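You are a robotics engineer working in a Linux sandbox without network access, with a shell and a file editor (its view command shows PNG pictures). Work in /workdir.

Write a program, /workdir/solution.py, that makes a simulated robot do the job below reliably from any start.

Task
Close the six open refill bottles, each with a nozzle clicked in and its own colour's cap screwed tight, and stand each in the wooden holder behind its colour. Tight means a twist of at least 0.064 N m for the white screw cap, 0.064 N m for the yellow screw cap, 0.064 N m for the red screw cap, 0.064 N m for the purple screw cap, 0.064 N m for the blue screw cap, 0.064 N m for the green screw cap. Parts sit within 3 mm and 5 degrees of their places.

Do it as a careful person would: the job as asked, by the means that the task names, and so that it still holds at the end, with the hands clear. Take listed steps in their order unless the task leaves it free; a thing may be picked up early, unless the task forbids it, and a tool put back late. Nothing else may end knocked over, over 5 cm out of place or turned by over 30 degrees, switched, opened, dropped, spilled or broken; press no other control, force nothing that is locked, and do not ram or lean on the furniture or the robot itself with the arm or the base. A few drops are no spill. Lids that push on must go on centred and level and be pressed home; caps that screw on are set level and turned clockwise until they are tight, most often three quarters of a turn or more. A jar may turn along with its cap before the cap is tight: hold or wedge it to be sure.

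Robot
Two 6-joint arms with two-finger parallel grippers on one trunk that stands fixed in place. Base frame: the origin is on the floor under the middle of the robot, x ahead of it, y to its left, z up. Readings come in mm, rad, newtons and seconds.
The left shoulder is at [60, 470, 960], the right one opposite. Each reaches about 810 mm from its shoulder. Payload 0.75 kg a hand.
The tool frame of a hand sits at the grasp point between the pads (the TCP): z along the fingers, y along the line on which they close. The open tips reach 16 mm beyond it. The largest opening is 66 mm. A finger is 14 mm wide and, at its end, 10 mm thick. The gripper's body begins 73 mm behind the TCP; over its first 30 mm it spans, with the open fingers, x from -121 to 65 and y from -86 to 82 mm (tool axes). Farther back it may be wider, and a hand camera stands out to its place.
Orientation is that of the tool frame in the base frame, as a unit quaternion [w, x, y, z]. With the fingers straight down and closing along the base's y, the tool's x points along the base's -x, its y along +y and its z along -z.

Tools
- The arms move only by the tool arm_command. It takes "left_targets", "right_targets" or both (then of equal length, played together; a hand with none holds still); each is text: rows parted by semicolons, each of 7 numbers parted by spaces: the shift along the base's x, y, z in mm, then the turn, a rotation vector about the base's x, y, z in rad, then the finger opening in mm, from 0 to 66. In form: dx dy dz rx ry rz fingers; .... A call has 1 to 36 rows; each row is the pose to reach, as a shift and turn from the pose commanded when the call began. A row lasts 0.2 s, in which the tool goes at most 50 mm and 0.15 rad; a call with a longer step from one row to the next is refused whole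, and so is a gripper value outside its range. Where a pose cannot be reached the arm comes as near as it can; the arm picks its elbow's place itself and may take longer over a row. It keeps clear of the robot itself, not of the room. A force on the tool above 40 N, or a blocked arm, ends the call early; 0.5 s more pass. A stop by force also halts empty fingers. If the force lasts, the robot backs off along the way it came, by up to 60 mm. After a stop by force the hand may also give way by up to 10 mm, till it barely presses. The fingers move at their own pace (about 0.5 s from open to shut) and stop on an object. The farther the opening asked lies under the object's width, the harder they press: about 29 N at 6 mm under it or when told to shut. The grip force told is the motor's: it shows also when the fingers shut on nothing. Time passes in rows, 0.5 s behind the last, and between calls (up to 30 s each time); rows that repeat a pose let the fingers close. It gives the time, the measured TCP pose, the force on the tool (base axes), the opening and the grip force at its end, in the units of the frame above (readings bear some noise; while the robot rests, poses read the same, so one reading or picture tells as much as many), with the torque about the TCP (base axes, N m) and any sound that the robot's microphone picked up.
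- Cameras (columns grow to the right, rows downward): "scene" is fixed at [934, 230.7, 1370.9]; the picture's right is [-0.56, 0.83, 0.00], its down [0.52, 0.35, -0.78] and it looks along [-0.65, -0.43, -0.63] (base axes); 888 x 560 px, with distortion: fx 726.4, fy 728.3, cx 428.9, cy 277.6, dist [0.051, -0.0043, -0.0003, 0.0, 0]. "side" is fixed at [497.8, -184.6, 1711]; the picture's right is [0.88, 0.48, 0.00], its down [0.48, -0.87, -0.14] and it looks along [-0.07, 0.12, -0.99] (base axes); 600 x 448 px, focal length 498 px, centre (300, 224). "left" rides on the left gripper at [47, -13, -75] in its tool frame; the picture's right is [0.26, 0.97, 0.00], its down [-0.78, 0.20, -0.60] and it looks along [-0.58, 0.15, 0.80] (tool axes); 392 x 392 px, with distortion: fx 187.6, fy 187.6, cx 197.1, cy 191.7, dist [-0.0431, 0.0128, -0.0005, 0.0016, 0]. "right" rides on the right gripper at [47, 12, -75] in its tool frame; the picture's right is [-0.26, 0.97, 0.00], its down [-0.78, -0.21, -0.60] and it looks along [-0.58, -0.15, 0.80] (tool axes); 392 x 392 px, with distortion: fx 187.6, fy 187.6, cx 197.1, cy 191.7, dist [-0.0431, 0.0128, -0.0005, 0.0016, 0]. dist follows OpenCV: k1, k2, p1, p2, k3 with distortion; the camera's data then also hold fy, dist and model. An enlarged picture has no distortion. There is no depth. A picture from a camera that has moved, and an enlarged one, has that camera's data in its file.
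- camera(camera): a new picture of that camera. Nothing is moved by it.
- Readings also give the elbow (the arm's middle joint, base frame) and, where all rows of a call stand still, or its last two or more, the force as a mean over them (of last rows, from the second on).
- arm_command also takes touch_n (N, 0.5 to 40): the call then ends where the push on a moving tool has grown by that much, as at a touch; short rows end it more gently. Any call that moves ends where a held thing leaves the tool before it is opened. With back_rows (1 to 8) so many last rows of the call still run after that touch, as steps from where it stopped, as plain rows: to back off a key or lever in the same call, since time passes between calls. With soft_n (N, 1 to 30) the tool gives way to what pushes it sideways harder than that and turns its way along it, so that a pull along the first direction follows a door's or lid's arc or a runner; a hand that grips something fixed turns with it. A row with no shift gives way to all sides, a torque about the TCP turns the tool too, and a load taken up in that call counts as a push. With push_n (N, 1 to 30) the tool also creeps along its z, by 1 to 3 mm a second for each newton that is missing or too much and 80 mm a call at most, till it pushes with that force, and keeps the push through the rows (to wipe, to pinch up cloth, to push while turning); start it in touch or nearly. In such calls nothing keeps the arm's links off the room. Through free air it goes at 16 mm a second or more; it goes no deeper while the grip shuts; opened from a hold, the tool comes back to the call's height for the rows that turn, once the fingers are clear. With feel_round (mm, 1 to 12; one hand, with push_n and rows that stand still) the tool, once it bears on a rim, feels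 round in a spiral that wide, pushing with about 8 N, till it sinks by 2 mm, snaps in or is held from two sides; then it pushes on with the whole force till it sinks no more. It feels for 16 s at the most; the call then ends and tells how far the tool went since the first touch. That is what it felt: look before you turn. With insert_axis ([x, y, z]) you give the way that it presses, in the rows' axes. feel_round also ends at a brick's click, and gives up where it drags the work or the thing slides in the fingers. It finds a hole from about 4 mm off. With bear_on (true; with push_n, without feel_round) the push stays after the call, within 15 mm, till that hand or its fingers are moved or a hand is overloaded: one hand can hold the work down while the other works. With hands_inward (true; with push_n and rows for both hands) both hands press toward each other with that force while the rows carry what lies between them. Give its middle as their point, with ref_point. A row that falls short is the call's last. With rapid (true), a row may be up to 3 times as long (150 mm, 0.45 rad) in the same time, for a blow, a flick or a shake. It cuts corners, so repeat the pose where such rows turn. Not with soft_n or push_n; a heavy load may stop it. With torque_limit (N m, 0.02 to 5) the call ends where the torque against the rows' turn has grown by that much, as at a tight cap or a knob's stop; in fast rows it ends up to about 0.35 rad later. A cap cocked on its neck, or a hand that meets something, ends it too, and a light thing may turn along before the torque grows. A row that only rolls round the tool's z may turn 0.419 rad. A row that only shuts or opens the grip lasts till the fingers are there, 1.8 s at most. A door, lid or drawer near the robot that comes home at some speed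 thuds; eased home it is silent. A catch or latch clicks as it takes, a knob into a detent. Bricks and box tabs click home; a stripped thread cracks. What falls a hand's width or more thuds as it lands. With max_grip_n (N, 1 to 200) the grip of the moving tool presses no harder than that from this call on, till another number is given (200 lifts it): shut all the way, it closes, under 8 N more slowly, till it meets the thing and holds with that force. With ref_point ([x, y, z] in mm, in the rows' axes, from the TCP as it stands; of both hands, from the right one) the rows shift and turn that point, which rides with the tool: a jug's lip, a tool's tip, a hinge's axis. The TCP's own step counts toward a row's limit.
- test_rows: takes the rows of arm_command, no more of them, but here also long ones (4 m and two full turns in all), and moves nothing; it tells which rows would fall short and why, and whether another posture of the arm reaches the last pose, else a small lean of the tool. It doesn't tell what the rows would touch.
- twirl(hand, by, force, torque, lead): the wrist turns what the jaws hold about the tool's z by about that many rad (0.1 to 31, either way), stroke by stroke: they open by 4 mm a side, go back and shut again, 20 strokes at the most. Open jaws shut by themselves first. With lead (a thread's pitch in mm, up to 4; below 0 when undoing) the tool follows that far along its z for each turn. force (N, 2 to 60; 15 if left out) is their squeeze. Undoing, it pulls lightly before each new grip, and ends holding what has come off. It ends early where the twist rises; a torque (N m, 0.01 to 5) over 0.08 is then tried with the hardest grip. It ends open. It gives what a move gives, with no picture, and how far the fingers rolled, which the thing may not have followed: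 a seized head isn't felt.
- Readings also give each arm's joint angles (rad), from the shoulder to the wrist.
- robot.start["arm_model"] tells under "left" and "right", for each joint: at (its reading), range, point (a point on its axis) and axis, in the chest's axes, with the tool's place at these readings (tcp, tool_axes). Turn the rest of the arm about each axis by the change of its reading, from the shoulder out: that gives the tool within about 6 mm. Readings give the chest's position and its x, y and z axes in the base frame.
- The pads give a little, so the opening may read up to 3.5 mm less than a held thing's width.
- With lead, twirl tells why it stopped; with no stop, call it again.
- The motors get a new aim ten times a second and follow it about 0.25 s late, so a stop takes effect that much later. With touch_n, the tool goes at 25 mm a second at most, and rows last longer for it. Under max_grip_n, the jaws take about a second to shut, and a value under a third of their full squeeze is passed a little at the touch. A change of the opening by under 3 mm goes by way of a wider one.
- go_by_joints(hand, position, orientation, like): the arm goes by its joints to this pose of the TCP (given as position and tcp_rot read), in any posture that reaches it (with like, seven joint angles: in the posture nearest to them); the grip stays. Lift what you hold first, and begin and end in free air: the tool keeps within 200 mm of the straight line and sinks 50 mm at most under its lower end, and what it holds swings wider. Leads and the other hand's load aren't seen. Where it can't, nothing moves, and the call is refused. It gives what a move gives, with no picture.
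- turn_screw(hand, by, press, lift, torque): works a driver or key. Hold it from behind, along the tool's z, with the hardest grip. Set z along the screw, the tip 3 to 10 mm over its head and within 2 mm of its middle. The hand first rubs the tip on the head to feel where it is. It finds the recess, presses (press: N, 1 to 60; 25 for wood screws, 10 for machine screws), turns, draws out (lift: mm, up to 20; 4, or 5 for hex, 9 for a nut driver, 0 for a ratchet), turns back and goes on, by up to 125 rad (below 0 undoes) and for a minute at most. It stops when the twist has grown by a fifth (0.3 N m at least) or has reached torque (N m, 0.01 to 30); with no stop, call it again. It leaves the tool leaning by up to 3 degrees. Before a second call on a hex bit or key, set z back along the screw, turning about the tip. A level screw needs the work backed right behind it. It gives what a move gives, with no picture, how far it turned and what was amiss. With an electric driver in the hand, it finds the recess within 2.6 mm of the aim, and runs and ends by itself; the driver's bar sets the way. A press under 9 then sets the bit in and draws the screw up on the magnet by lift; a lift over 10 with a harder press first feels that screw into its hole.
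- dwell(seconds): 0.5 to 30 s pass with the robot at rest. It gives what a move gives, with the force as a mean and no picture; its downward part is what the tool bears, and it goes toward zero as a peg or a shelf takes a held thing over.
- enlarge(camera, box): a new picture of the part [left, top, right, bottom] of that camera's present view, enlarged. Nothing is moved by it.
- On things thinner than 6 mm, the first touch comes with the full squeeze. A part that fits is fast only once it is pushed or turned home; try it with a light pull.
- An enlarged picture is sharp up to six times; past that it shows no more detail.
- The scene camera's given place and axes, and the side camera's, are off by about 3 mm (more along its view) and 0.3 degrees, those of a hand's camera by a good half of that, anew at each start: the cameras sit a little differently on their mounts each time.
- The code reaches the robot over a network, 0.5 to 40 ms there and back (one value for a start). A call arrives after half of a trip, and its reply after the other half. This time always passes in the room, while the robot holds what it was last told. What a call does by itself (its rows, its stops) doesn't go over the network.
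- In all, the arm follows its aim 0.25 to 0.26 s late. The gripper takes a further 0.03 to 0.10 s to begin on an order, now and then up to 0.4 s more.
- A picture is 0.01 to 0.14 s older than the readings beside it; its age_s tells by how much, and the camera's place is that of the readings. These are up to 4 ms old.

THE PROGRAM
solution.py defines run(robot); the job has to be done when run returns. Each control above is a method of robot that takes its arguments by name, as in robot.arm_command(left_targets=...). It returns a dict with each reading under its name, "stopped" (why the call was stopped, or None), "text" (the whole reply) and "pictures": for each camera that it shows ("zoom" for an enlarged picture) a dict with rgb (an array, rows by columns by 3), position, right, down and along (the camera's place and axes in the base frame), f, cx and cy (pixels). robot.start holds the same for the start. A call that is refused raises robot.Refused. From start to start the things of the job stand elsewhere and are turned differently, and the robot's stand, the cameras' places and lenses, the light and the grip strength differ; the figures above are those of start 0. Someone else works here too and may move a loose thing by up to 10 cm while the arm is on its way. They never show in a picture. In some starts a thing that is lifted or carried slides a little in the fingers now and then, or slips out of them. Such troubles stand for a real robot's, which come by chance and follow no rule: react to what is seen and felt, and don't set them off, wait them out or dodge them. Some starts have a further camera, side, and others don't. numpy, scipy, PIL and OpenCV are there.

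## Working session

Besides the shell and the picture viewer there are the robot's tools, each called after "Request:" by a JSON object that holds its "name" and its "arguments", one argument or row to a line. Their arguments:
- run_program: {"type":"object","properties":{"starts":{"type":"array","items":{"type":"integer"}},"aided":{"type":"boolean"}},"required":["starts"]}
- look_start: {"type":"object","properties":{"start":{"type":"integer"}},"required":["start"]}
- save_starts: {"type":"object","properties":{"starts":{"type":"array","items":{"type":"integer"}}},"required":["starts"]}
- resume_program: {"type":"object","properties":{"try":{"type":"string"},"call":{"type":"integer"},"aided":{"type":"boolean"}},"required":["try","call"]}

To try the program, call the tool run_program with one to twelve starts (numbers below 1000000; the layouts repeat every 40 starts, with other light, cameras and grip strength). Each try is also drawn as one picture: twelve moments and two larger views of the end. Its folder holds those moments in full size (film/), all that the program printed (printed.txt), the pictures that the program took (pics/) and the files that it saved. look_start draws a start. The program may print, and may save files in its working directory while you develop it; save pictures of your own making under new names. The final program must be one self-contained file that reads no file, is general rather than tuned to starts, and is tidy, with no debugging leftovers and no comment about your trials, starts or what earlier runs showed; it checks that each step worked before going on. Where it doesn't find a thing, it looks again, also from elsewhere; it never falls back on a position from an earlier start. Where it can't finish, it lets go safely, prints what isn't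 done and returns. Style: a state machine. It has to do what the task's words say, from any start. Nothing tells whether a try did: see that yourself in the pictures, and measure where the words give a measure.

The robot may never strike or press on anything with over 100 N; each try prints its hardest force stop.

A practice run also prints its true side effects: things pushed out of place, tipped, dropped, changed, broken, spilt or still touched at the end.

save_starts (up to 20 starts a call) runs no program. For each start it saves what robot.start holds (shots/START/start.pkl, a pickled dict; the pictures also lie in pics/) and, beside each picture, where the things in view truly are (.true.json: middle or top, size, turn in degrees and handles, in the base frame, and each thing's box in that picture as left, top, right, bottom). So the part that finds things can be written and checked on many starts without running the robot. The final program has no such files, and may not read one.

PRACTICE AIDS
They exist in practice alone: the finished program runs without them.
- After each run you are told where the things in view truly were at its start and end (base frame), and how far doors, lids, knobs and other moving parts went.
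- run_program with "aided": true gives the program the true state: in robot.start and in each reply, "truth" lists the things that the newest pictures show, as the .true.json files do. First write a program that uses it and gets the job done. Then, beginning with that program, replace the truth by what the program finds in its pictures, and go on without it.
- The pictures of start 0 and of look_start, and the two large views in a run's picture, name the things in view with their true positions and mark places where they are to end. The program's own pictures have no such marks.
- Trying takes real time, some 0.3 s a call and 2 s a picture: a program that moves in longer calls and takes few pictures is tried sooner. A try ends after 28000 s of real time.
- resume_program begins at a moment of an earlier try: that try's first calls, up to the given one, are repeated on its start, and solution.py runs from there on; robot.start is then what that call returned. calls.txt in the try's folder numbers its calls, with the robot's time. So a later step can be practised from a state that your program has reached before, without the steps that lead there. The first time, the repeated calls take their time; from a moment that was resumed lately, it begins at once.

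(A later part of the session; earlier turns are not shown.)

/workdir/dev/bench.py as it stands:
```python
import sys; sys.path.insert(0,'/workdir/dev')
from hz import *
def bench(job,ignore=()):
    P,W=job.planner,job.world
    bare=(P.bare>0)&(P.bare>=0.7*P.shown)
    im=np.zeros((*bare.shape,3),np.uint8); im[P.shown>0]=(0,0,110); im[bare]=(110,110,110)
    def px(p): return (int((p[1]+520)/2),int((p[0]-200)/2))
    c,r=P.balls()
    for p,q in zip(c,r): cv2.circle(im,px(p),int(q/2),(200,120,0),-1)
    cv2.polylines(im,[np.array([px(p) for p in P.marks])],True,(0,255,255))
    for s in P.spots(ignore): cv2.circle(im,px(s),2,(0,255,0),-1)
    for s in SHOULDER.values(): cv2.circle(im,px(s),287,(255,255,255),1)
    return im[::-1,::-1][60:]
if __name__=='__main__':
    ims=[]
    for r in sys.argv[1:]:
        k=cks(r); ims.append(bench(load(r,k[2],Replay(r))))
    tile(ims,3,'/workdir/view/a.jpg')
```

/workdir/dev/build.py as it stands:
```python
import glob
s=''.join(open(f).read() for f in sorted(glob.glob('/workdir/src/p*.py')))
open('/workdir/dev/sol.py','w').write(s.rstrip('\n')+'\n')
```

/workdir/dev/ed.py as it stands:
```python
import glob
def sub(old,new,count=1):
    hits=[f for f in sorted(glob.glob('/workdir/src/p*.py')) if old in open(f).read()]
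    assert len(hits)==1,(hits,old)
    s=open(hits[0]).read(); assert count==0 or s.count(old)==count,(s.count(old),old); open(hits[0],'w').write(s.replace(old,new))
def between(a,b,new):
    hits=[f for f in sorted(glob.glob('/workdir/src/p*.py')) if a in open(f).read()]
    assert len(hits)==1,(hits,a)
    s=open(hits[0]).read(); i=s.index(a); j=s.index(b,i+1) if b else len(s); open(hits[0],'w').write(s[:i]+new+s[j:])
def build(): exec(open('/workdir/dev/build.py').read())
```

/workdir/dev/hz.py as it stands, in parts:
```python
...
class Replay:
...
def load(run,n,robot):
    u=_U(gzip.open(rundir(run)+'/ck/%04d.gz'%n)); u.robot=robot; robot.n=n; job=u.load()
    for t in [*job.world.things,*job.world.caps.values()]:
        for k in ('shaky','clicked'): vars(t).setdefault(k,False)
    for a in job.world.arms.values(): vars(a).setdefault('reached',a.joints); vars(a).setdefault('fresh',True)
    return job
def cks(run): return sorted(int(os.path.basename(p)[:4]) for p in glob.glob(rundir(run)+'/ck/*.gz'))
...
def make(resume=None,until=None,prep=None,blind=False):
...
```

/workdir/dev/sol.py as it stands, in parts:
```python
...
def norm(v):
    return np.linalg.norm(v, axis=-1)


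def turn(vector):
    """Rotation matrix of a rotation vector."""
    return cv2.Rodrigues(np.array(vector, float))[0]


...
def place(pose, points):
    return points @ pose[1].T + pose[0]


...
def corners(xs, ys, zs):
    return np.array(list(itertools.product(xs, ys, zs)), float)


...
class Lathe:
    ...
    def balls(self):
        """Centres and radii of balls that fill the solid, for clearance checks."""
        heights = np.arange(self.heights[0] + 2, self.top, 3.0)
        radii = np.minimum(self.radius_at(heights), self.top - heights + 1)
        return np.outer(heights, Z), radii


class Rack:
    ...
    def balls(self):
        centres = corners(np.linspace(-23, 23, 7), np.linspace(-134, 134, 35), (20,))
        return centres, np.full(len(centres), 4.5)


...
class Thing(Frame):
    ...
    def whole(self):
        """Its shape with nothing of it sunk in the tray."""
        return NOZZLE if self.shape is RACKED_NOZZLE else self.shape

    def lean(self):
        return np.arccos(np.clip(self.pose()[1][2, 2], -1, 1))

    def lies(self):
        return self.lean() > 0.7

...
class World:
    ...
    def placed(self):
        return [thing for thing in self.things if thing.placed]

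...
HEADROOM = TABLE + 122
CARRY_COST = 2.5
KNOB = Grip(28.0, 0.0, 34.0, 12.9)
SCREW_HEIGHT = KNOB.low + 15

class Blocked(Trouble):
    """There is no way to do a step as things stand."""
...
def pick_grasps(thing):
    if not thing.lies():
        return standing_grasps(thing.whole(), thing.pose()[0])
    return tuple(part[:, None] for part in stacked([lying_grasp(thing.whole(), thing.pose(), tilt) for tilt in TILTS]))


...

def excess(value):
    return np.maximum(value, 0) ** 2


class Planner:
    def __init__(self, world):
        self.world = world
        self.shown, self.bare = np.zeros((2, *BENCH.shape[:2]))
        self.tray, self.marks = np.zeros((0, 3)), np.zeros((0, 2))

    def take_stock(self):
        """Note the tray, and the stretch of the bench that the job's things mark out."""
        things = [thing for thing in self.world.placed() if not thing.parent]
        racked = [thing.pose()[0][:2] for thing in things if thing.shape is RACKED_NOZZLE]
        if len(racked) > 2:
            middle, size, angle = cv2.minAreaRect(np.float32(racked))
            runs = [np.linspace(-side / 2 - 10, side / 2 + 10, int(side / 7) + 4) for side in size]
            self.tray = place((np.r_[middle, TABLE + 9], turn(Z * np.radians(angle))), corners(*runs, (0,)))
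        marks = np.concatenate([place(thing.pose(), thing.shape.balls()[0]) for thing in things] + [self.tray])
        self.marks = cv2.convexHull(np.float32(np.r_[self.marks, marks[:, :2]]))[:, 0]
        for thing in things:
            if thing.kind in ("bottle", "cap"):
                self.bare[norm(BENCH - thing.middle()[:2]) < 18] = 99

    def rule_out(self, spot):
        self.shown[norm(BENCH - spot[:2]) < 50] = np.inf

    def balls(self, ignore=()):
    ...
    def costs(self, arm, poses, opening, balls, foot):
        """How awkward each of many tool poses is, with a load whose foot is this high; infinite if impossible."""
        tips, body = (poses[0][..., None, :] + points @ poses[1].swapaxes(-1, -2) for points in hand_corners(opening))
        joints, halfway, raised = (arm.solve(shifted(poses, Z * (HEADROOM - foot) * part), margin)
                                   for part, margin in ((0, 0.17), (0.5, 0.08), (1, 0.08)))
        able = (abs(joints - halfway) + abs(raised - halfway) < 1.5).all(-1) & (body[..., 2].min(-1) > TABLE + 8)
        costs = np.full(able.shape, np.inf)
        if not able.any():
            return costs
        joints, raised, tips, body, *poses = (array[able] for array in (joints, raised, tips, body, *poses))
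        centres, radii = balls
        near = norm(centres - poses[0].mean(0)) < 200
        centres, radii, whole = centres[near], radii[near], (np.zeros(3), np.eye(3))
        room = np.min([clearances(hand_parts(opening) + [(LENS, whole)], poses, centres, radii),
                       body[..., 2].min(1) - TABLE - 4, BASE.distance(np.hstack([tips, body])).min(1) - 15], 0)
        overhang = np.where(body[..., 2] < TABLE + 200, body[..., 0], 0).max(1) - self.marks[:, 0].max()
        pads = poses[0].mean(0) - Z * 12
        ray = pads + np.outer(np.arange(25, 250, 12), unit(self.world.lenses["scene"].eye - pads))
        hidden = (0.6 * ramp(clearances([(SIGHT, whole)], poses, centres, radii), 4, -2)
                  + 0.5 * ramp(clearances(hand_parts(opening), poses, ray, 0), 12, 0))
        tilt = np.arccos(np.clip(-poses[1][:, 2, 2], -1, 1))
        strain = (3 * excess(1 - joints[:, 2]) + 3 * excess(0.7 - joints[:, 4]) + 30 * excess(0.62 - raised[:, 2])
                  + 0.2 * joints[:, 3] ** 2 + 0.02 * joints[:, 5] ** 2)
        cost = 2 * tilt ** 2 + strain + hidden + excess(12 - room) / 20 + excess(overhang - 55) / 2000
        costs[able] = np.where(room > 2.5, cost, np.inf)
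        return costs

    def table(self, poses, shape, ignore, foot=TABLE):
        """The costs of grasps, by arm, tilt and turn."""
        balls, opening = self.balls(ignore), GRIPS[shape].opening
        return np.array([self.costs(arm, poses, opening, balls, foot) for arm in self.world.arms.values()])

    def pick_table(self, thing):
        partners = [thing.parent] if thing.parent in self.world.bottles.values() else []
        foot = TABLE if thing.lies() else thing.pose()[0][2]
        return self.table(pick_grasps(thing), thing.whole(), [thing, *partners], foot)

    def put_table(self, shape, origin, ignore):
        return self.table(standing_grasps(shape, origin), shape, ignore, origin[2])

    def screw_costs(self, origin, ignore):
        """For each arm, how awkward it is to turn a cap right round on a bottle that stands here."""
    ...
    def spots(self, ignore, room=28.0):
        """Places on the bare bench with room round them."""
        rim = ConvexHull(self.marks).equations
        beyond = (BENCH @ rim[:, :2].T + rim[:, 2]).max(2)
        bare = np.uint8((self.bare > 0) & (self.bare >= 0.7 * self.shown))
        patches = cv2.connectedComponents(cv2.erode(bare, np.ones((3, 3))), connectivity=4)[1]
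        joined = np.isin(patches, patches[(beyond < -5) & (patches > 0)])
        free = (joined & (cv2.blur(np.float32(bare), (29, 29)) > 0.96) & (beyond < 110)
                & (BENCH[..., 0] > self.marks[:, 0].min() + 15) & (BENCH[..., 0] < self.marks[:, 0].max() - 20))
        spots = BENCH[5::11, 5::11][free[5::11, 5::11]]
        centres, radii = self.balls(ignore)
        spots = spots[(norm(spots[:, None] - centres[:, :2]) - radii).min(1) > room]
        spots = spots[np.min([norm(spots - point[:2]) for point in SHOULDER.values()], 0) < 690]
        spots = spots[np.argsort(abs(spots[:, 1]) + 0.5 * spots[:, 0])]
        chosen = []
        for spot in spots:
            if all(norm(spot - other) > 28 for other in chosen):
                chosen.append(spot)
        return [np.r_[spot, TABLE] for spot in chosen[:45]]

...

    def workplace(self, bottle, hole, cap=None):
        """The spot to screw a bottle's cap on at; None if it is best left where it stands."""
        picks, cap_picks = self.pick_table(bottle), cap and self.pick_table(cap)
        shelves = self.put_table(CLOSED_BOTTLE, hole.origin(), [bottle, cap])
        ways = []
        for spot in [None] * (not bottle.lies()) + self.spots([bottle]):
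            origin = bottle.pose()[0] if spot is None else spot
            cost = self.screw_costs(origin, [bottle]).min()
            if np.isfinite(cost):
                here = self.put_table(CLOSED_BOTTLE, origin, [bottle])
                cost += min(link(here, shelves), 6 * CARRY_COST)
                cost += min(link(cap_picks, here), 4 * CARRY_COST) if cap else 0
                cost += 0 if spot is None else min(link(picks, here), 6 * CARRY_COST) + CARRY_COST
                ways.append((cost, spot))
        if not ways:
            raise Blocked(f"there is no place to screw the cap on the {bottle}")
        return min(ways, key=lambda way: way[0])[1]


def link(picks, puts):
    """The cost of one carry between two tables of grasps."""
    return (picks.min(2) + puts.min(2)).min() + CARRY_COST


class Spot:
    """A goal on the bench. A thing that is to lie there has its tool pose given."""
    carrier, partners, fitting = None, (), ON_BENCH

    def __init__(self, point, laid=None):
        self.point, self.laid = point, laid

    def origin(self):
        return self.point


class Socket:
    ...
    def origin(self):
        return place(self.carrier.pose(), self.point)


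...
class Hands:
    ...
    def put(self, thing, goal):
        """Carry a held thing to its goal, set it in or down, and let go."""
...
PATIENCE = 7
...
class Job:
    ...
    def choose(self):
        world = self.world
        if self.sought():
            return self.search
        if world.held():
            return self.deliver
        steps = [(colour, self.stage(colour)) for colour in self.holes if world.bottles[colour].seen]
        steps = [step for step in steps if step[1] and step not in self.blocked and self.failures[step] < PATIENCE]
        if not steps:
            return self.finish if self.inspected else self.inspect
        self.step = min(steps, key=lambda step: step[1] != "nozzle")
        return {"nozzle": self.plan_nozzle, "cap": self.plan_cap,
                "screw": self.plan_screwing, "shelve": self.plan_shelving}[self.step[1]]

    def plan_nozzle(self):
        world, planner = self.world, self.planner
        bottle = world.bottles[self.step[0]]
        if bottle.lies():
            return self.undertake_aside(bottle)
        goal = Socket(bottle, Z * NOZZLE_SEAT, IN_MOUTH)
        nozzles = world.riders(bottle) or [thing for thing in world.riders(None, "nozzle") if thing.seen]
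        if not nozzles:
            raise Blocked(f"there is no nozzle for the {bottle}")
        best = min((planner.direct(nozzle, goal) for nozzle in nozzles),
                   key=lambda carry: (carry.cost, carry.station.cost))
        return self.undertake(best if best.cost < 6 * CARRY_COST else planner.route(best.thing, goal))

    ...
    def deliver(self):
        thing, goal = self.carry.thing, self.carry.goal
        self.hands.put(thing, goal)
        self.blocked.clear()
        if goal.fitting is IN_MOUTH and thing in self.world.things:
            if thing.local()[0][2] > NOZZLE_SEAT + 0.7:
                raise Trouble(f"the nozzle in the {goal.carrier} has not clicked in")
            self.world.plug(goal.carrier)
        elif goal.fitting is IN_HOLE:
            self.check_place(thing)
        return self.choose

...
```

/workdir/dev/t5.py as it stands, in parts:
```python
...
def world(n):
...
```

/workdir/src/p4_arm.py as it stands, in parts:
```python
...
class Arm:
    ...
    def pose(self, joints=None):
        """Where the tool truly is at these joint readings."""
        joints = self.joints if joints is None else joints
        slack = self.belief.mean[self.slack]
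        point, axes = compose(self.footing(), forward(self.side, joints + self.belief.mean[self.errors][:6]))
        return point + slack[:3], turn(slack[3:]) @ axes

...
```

View /workdir/view/a.jpg

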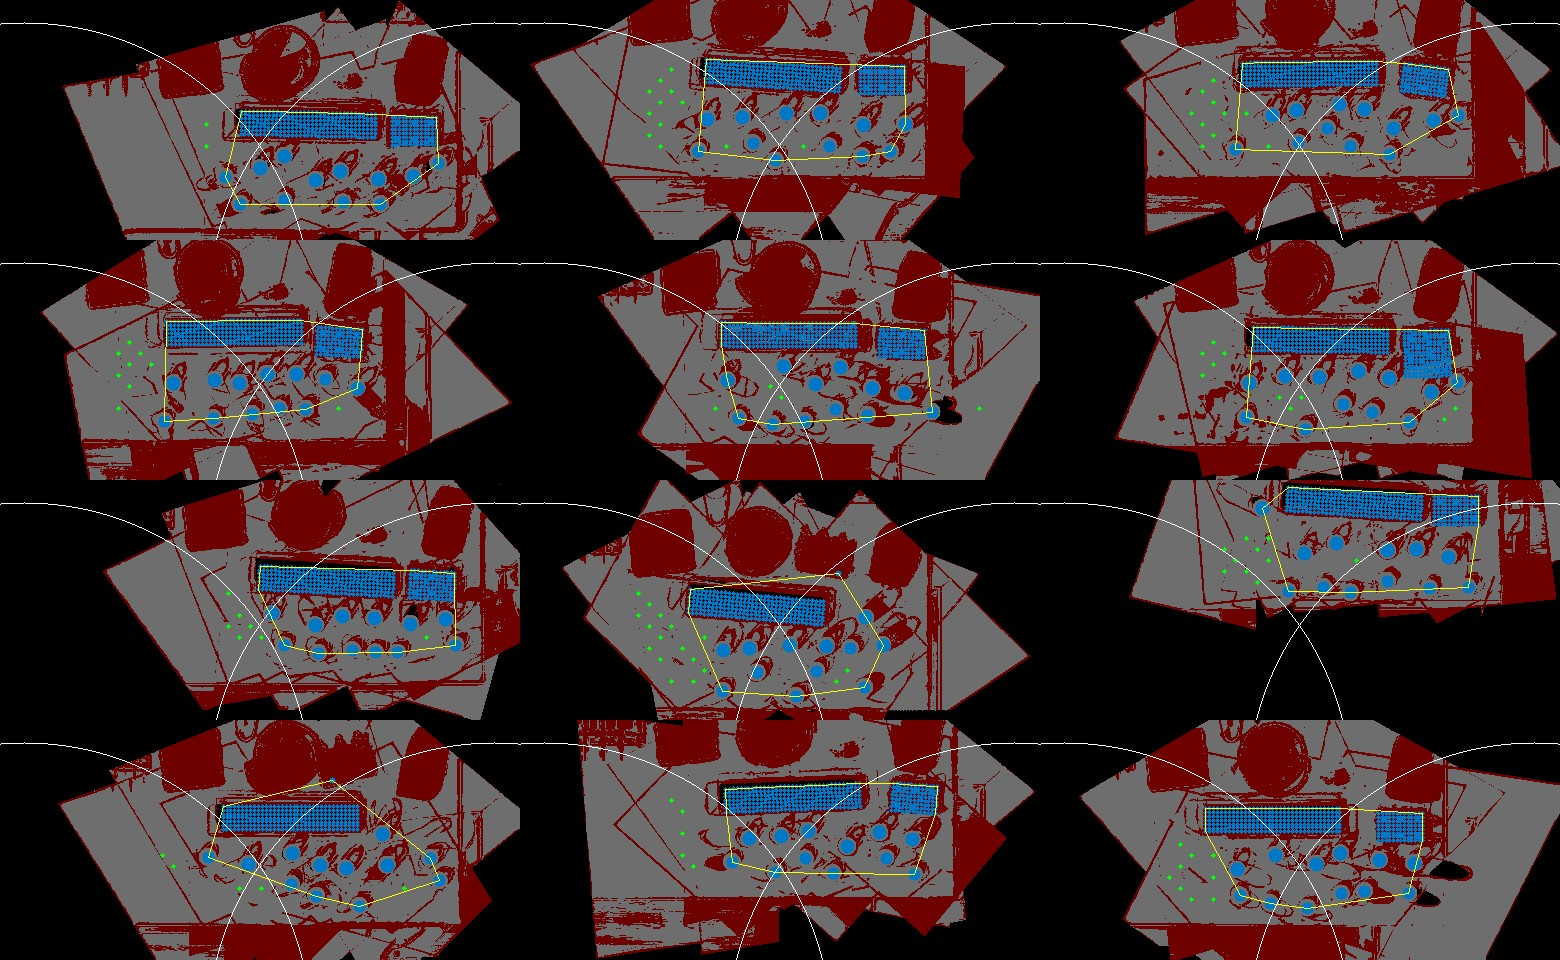

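```bash
cd /workdir; cat > /tmp/e.py <<'E'
import sys; sys.path.insert(0,'/workdir/dev')
from ed import *
between("    def take_stock(self):","    def rule_out",'''    def take_stock(self):
        """Note the tray and the stretch of the bench that the job's things mark out; among the parts it is bare."""
        things = [thing for thing in self.world.placed() if not thing.parent]
        racked = [thing.pose()[0][:2] for thing in things if thing.shape is RACKED_NOZZLE]
        if len(racked) > 2:
            middle, size, angle = cv2.minAreaRect(np.float32(racked))
            runs = [np.linspace(-side / 2 - 10, side / 2 + 10, int(side / 7) + 4) for side in size]
            self.tray = place((np.r_[middle, TABLE + 9], turn(Z * np.radians(angle))), corners(*runs, (0,)))
        parts = [thing.middle()[:2] for thing in things if thing.kind in ("bottle", "cap")]
        if len(parts) > 2 and not len(self.marks):
            self.bare[beyond(parts) < 18] = np.inf
        marks = np.concatenate([place(thing.pose(), thing.shape.balls()[0]) for thing in things] + [self.tray])
        self.marks = cv2.convexHull(np.float32(np.r_[self.marks, marks[:, :2]]))[:, 0]

''')
sub('''        self.shown[norm(BENCH - spot[:2]) < 50] = np.inf
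''','''        self.bare[norm(BENCH - spot[:2]) < 50] = -np.inf
''')
sub('''        rim = ConvexHull(self.marks).equations
        beyond = (BENCH @ rim[:, :2].T + rim[:, 2]).max(2)
        bare = np.uint8((self.bare > 0) & (self.bare >= 0.7 * self.shown))
''','''        outside, bare = beyond(self.marks), np.uint8((self.bare > 0) & (self.bare >= 0.7 * self.shown))
''')
sub("patches[(beyond < -5)","patches[(outside < -5)")
sub("> 0.96) & (beyond < 110)","> 0.96) & (outside < 110)")
sub('''def excess(value):''','''def beyond(points):
    """How far each place of the bench lies outside the hull of some points."""
    rim = ConvexHull(points, qhull_options="QJ").equations
    return (BENCH @ rim[:, :2].T + rim[:, 2]).max(2)


def excess(value):''')
between("    def workplace(self","class Spot",'''    def workplace(self, bottle, hole, cap=None):
        """The spot to screw a bottle's cap on at; None if it is best left where it stands."""
        picks, cap_picks = self.pick_table(bottle), cap and self.pick_table(cap)
        shelves = self.put_table(CLOSED_BOTTLE, hole.origin(), [bottle, cap])
        spots = [bottle.pose()[0]] * (not bottle.lies()) + self.spots([bottle])
        tables, ways = [self.put_table(CLOSED_BOTTLE, spot, [bottle]) for spot in spots], []
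        for index, (spot, here) in enumerate(zip(spots, tables)):
            halts = [table for other, table in zip(spots, tables) if norm(other - spot) > 42]
            stays = index == 0 and not bottle.lies()
            cost = self.screw_costs(spot, [bottle]).min() + journey(here, shelves, halts)
            cost += journey(cap_picks, here, halts) if cap else 0
            cost += 0 if stays else min(journey(picks, here, halts), 9 * CARRY_COST) + CARRY_COST
            ways.append((cost, None if stays else spot))
        cost, spot = min(ways, key=lambda way: way[0], default=(np.inf, None))
        if np.isinf(cost):
            raise Blocked(f"there is no place to screw the cap on the {bottle}")
        return spot


def link(picks, puts):
    """The cost of one carry between two tables of grasps."""
    return (picks.min(2) + puts.min(2)).min() + CARRY_COST


def journey(picks, puts, halts):
    """The cost of the cheapest way between two tables of grasps, with one halt at the most."""
    return min([link(picks, puts)] + [link(picks, halt) + link(halt, puts) + CARRY_COST for halt in halts])


''')
build()
E
python3 /tmp/e.py; grep -v " pic \|settle\|bear\|peer\|grip\|sink" runs/031_start57/trace.txt | cut -c1-170 | tail -50
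```

```text
  put white bottle to holder [489. -21. 756.]
PRINT Trouble: the white bottle slipped out of the fingers.
== 489 recover ('white', 'shelve') t=772 real=1991 cpu=338
== 489 search ('white', 'shelve') t=772 real=1991 cpu=338
  world H:[-0.1 -1.4 0.3]t0/0w6 rB:[-0.9 -0.9 0.2]t0/0w10 yB:[0.4 -1.1 0.1]t0/0w6 gB:[0.3 -0.8 0.1]t0/0w10 bB:[-0.3 -1.3 0.2]t0/0w11 pB:[0.1 -1.4 0.1]t0/0w9 wB:[0.8 -0.3 
  arm left [  8.73 -34.02   2.02   6.73  56.9   45.59] [10.12 -0.05  0.78] mount [-0.36 -0.23  0.59]
  arm right [ 37.25  -5.75  -9.48 -63.27 -21.39 108.2 ] [-5.22  1.73  1.69] mount [ 0.29  0.54 -0.26]
== 492 plan_shelving ('white', 'shelve') t=779 real=2030 cpu=349
PRINT Trouble: there is no way to carry the white bottle to its place.
== 492 recover ('white', 'shelve') t=779 real=2030 cpu=349
== 492 plan_cap ('yellow', 'cap') t=779 real=2030 cpu=349
PRINT Trouble: there is no way to carry the yellow cap to its place.
== 492 recover ('yellow', 'cap') t=779 real=2034 cpu=351
== 492 plan_cap ('red', 'cap') t=779 real=2034 cpu=351
== 492 take ('red', 'cap') t=779 real=2038 cpu=355
  take red cap right at [348. -49. 750.] tilt 8 q [ 0.98  0.76  1.42 -0.1   0.92  0.99] cost 0.3
== 502 deliver ('red', 'cap') t=804 real=2056 cpu=356
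  put red cap to red bottle [ 400. -372.  812.]
== 520 plan_nozzle ('green', 'nozzle') t=818 real=2091 cpu=360
PRINT Trouble: there is no nozzle for the green bottle.
== 520 recover ('green', 'nozzle') t=818 real=2091 cpu=360
== 521 plan_shelving ('white', 'shelve') t=820 real=2093 cpu=360
PRINT Trouble: there is no way to carry the white bottle to its place.
== 521 recover ('white', 'shelve') t=820 real=2093 cpu=361
== 521 plan_cap ('yellow', 'cap') t=820 real=2093 cpu=361
PRINT Trouble: there is no way to carry the yellow cap to its place.
== 521 recover ('yellow', 'cap') t=820 real=2094 cpu=361
== 521 plan_screwing ('red', 'screw') t=820 real=2094 cpu=361
== 521 screw ('red', 'screw') t=820 real=2094 cpu=361
  take red cap right at [ 400. -373.  812.] tilt 0 q [ 0.24  0.25  2.05  0.06  0.86 -2.56] cost 0.2
  stroke False h 59.57 rel yaw 211.0 mz [ 0.02  0.01 -0.04 -0.01  0.07  0.07  0.04  0.    0.06  0.07]
== 550 plan_screwing ('red', 'screw') t=851 real=2151 cpu=365
== 550 screw ('red', 'screw') t=851 real=2151 cpu=365
  take red cap right at [ 400. -373.  809.] tilt 0 q [ 0.24  0.26  2.05  0.06  0.85 -2.56] cost 0.2
  stroke False h 57.35 rel yaw 272.0 mz [ 0.01  0.07 -0.01  0.04  0.02  0.02  0.05  0.09  0.01  0.02]
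== 578 plan_screwing ('red', 'screw') t=887 real=2199 cpu=369
== 578 screw ('red', 'screw') t=887 real=2199 cpu=369
  take red cap right at [ 399. -373.  807.] tilt 0 q [ 0.24  0.26  2.06  0.06  0.84 -2.56] cost 0.2
  stroke True h 56.47 rel yaw 152.0 mz [0.01 0.   0.02 0.19 0.17 0.18 0.15 0.18]
== 606 plan_shelving ('red', 'shelve') t=923 real=2247 cpu=373
== 606 take ('red', 'shelve') t=923 real=2247 cpu=373
  take red bottle right at [ 399. -372.  750.] tilt 0 q [ 0.25  0.29  2.05  0.06  0.83 -0.04] cost 0.0
== 616 deliver ('red', 'shelve') t=934 real=2261 cpu=375
  put red bottle to holder [ 484. -110.  756.]
== 638 plan_nozzle ('green', 'nozzle') t=952 real=2305 cpu=380
PRINT Trouble: there is no nozzle for the green bottle.
== 638 recover ('green', 'nozzle') t=952 real=2305 cpu=380
== 639 plan_shelving ('white', 'shelve') t=954 real=2307 cpu=380
PRINT Trouble: there is no way to carry the white bottle to its place.
END 639 real=2307 cpu=380
```

```bash
cd /workdir; cat > /tmp/w.py <<'E'
import sys; sys.path.insert(0,'/workdir/dev')
from hz import *
from bench import bench
job=load('031_57',492,Replay('031_57'))
P,W=job.planner,job.world
b,c=W.bottles['white'],W.caps['yellow']
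print(b.pose()[0],b.pose()[1][:,2],b.middle(),c.pose()[0],c.lean())
for t in W.things: print(t,t.middle(),t.seen,round(t.lean(),2))
print(P.pick_table(b).min(2)); print(P.pick_table(c).min(2))
print(P.table(pick_grasps(b),b.whole(),[b,c]).min(2))
print(P.table(pick_grasps(c),c.whole(),[b,c]).min(2))
cv2.imwrite('/workdir/view/b.png',cv2.resize(bench(job),None,fx=2,fy=2,interpolation=0))
E
python3 /tmp/w.py; cd dev; python3 hz.py 031_57 490 491 492
```

```text
[ 390.21 -237.74  765.05] [-0.6  -0.8  -0.01] [ 361.3  -276.24  764.46] [ 331.88 -273.78  750.21] 0.0
holder [ 477.11 -132.56  761.72] True 0.0
red bottle [ 399.88 -372.08  796.3 ] True 0.0
yellow bottle [412.64 -23.95 796.39] True 0.0
green bottle [ 406.7  -165.17  784.86] True 0.0
blue bottle [ 392.27 -300.71  796.29] True 0.0
purple bottle [ 389.89 -110.6   796.35] True 0.0
white bottle [ 361.3  -276.24  764.46] True 1.58
red cap [347.79 -48.59 770.2 ] True 0.0
yellow cap [ 331.88 -273.78  770.36] True 0.0
green cap [ 334.24 -231.25  770.16] True 0.0
blue cap [ 338.68 -184.95  770.32] True 0.0
purple cap [ 349.31 -390.32  770.31] True 0.0
nozzle [ 0.    0.   19.35] False 0.0
[[inf inf inf inf inf inf inf inf inf inf inf inf inf inf inf inf inf inf inf inf inf inf inf inf inf inf inf]
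 [inf inf inf inf inf inf inf inf inf inf inf inf inf inf inf inf inf inf inf inf inf inf inf inf inf inf inf]]
[[inf inf inf inf inf inf inf inf inf inf inf inf inf inf inf inf inf inf inf inf inf inf inf inf inf inf inf]
 [inf inf inf inf inf inf inf inf inf inf inf inf inf inf inf inf inf inf inf inf inf inf inf inf inf inf inf]]
[[inf inf inf inf inf inf inf inf inf inf inf inf inf inf inf inf inf inf inf inf inf inf inf inf inf inf inf]
 [inf inf inf inf inf inf inf inf inf inf inf inf inf inf inf inf inf inf inf inf inf inf inf inf inf inf inf]]
[[ inf  inf  inf  inf  inf  inf  inf  inf  inf  inf  inf  inf  inf  inf  inf  inf  inf  inf  inf  inf  inf  inf  inf  inf  inf  inf  inf]
 [ inf  inf  inf  inf  inf  inf  inf  inf  inf 2.6  2.32 1.03 0.6  0.6  0.62 0.77 1.48 3.59  inf  inf  inf  inf  inf  inf  inf  inf  inf]]
```

View /workdir/view/a.jpg

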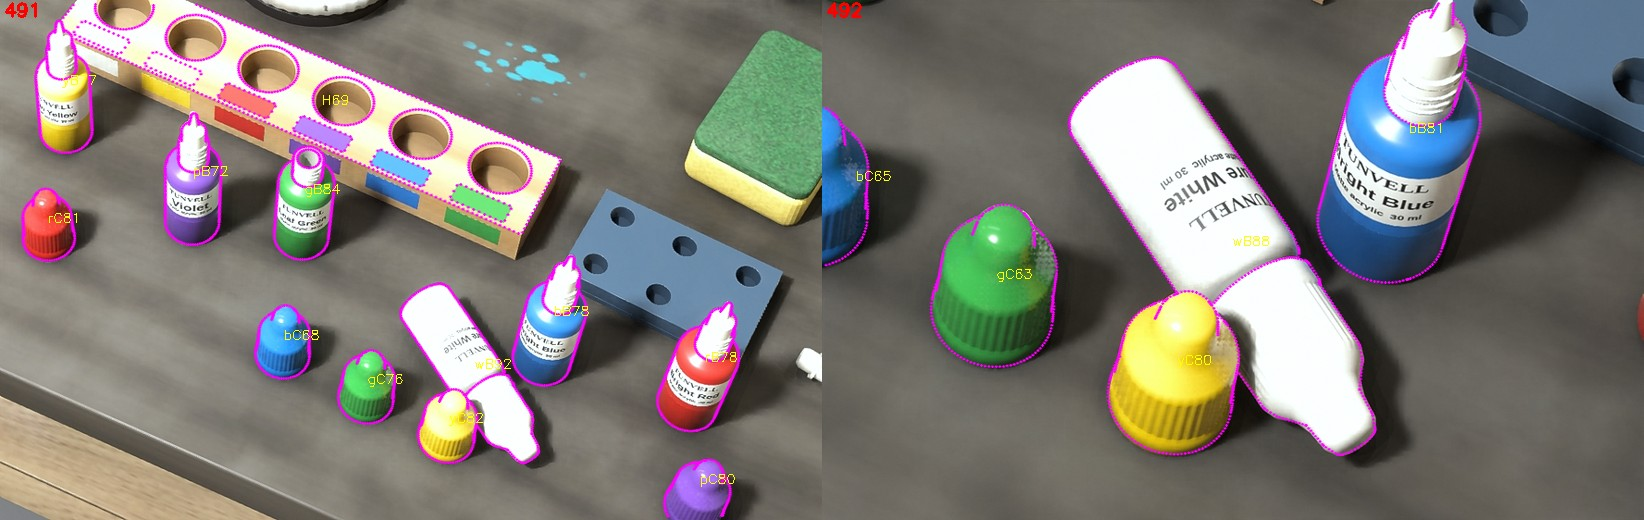

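```bash
cd /workdir; cat > /tmp/e.py <<'E'
import sys; sys.path.insert(0,'/workdir/dev')
from ed import *
sub("np.where(room > 2.5, cost, np.inf)","np.where(room > self.gap, cost, np.inf)")
sub('''        self.tray, self.marks = np.zeros((0, 3)), np.zeros((0, 2))
''','''        self.tray, self.marks = np.zeros((0, 3)), np.zeros((0, 2))
        self.gap = FINGER_GAP
''')
sub('''CARRY_COST = 2.5
''','''CARRY_COST = 2.5
FINGER_GAP = 2.5
''')
sub('''        steps = [step for step in steps if step[1] and step not in self.blocked and self.failures[step] < PATIENCE]
        if not steps:
            return self.finish if self.inspected else self.inspect
        self.step = min(steps, key=lambda step: step[1] != "nozzle")
''','''        steps = [step for step in steps if step[1] and self.failures[step] < PATIENCE]
        if steps and self.blocked.issuperset(steps) and self.planner.gap > -FINGER_GAP:
            return self.dare
        steps = [step for step in steps if step not in self.blocked]
        if not steps:
            return self.finish if self.inspected else self.inspect
        self.step = min(steps, key=lambda step: step[1] != "nozzle")
''')
sub('''    def plan_nozzle(self):''','''    def dare(self):
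        """Things stand too close for every step that is left, so the fingers may brush past them for once."""
        self.planner.gap -= FINGER_GAP
        self.blocked.clear()
        return self.choose

    def plan_nozzle(self):''')
sub('''        self.hands.put(thing, goal)
        self.blocked.clear()
''','''        self.hands.put(thing, goal)
        self.planner.gap = FINGER_GAP
        self.blocked.clear()
''')
build()
sub("","",0) if 0 else None
E
python3 /tmp/e.py; sed -i "s/    for a in job.world.arms.values(): vars(a).setdefault('reached'/    vars(job.planner).setdefault('gap',2.5)\n&/" dev/hz.py
cat > /tmp/w.py <<'E'
import sys; sys.path.insert(0,'/workdir/dev')
from hz import *
job=load('031_57',492,Replay('031_57'))
P,W=job.planner,job.world
b,c=W.bottles['white'],W.caps['yellow']
for g in (2.5,0,-2.5):
    P.gap=g; print(g,P.pick_table(b).min(),P.pick_table(c).min())
job=load('035_72',609,Replay('035_72'))
P,W=job.planner,job.world
P.bare[beyond([t.middle()[:2] for t in load('031_72',cks('031_72')[2],Replay('031_72')).world.things if t.kind in('bottle','cap')])<18]=np.inf
t=time.time(); print(P.spots([W.bottles['purple']])); print(P.workplace(W.bottles['purple'],job.holes['purple'],W.caps['purple']),time.time()-t)
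E
python3 /tmp/w.py; grep -B14 -A3 "PRINT Trouble" runs/031_start47/trace.txt | cut -c1-170
```

```text
2.5 inf inf
0 inf 5.8593252729614065
-2.5 inf 5.8593252729614065
[array([430.,  -4., 750.]), array([408.,  40., 750.]), array([386.,  62., 750.]), array([408.,  84., 750.]), array([430., -92., 750.]), array([ 386., -158.,  750.]), array([ 408., -180.,  750.]), array([ 386., -202.,  750.]), array([430., 194., 750.]), array([ 408., -224.,  750.]), array([474., 194., 750.]), array([518., 194., 750.]), array([ 430., -246.,  750.]), array([496., 216., 750.])]
[430. -92. 750.] 3.3068645000457764
   settle 401 [-0.29 -0.1   0.37] [ 0.    0.13 -0.12] fz -0.5
   grip 402 0 w 14.5 20.3
== 402 deliver ('purple', 'cap') t=504 real=1381 cpu=180
  put purple bottle to None [ 342. -400.  750.]
    pic 404 right f484 H81~ rB84~ gB0~ pB83 yC75~ gC60 wC57
    pic 407 right f188 pB77 pC56
    pic 408 scene f2401 pB81 pC58~
   settle 409 [-1.17 -0.04  0.02] [0.03 0.29 0.43] fz 0.6
    pic 410 right f346 pB74
    pic 411 scene f4590 pB88
   peer pB:[2.8 -3.0 -0.3]t0/0 local [-5.04  0.13 76.32] [ 7.71 -0.26]
   settle 412 [ 0.17 -0.37 -0.08] [ 0.09 -0.04 -0.2 ] fz 0.7
   sink 413 2.5 True [ 0.06 -0.42 -1.81] f [0.7 1.2 0.6]
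   sink 414 -4.0 True [ 0.73 -0.36 -7.26] f [-0.2  0.1  0.5]
PRINT Trouble: there is no bench under the purple bottle.
== 414 recover ('purple', 'cap') t=516 real=1412 cpu=183
== 415 put_aside ('purple', 'cap') t=517 real=1415 cpu=183
   settle 417 [2.14 1.91 2.54] [ 0.24 -0.13 -0.07] fz 0.3
--
   grip 785 0 w 23.9 19.5
== 785 deliver ('yellow', 'shelve') t=974 real=2269 cpu=271
  put yellow bottle to holder [495.  51. 756.]
    pic 787 left f452 H23~ yB67
    pic 787 left f452 H80~ yB65
    pic 789 left f188 H21 rB2~ yB78 gB46 bB9 pB23 wB26 gC37
    pic 789 left f188 H47 rB68~ yB79 gB43 bB7 pB60 wB66 gC67
    pic 789 left f188 H30 rB69~ yB78 gB31 bB3 pB58 wB57 gC65
    pic 789 left f188 H29 rB69~ yB78 gB25 bB0 pB58 wB27 gC67
    pic 790 scene f1558 H56~ rB75~ yB17 gB73 bB36~ pB81~ wB79 gC6 bC82 wC80
    pic 790 scene f1558 H56~ rB80~ yB76~ gB73 bB39~ pB71~ wB79 gC91 bC82 wC80
    pic 791 left f185 H35 rB72~ yB60 gB6 bB0 pB51 wB6 gC1
    pic 791 left f185 H55 rB76~ yB65 gB62 bB0 pB56 wB77 gC73
    pic 791 left f185 H36 rB80~ yB66 gB60 bB1 pB57 wB67 gC73
PRINT Trouble: the blue bottle is no longer where it was.
== 791 recover ('yellow', 'shelve') t=981 real=2301 cpu=280
== 791 search ('yellow', 'shelve') t=981 real=2301 cpu=280
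    pic 792 scene f1953 yB34~ gB25 bB44~ pB78~ wB33 gC49 bC75 wC86
--
   bear 1249 F 0 off [ 0.26 -0.89  2.26] lean 0.5 f [-1.8  1.1  1.8] mz -0.04 w 26.6 q5 -1.57
   grip 1250 44.0 w 44.4 0.0
    pic 1252 left f368 H79~ yB40 wB61
    pic 1252 left f368 H42~ yB58 wB66
   peer wB:[3.3 -3.7 -2.7]t0/0 local [  5.51 112.     8.66] [-0.07  0.45]
== 1252 plan_cap ('green', 'cap') t=1569 real=3347 cpu=389
== 1252 take ('green', 'cap') t=1569 real=3350 cpu=392
  take green cap right at [ 341. -111.  750.] tilt 8 q [ 0.92  0.6   1.73 -0.09  0.71  0.32] cost 0.2
    pic 1256 right f188 H70~ rB80 yB54 gB81 bB77 pB81 wB85~ gC86
    pic 1257 scene f2226 H56~ rB29~ gB73 bB65 pB65 gC77
    pic 1257 scene f2226 H58~ rB79~ gB73 bB67 pB68 gC77
    pic 1259 right f480 gB61~ gC0
    pic 1260 right f353 gB72~ gC0
    pic 1261 scene f4276 gB89 gC0
PRINT Trouble: the green cap does not show where it should be.
== 1261 recover ('green', 'cap') t=1585 real=3369 cpu=395
== 1262 search ('green', 'cap') t=1588 real=3371 cpu=395
    pic 1264 scene f1881 H72~ rB84~ gB77 bB73 pB73 gC0
--
== 1265 take ('green', 'cap') t=1591 real=3385 cpu=402
  take green cap right at [293. -99. 750.] tilt 8 q [ 1.02  0.56  1.82 -0.12  0.67  0.45] cost 0.1
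    pic 1267 right f188 H75~ rB82 yB67 gB80 bB93~ pB62 wB56 gC79
    pic 1268 scene f2251 gB74 gC76
    pic 1270 right f487 gC85
   peer 
   settle 1271 [ 0.7   0.72 -0.52] [ 0.52 -0.21 -0.  ] fz 1.0
    pic 1272 right f403 gB57~ gC34
    pic 1272 right f403 gB57~ gC43
    pic 1273 right f295 gB29~ gC27
    pic 1273 right f295 gB71~ gC28
    pic 1273 right f295 gB71~ gC28
    pic 1274 scene f4326 gB74~ gC38~
    pic 1274 scene f4326 gB73~ gC37~
PRINT Trouble: the green cap does not show where it should be.
== 1274 recover ('green', 'cap') t=1603 real=3400 cpu=406
== 1275 plan_cap ('green', 'cap') t=1608 real=3401 cpu=406
== 1275 take ('green', 'cap') t=1608 real=3402 cpu=407
```

```bash
cd /workdir; cat > solution.py <<'E'
import sys; sys.path.insert(0,'/workdir/dev')
from hz import *
run=make(until=lambda job: job.failures.total()>9,blind=True)
E
cp dev/sol.py /tmp/sol_036.py
```

```text
(no output)
```

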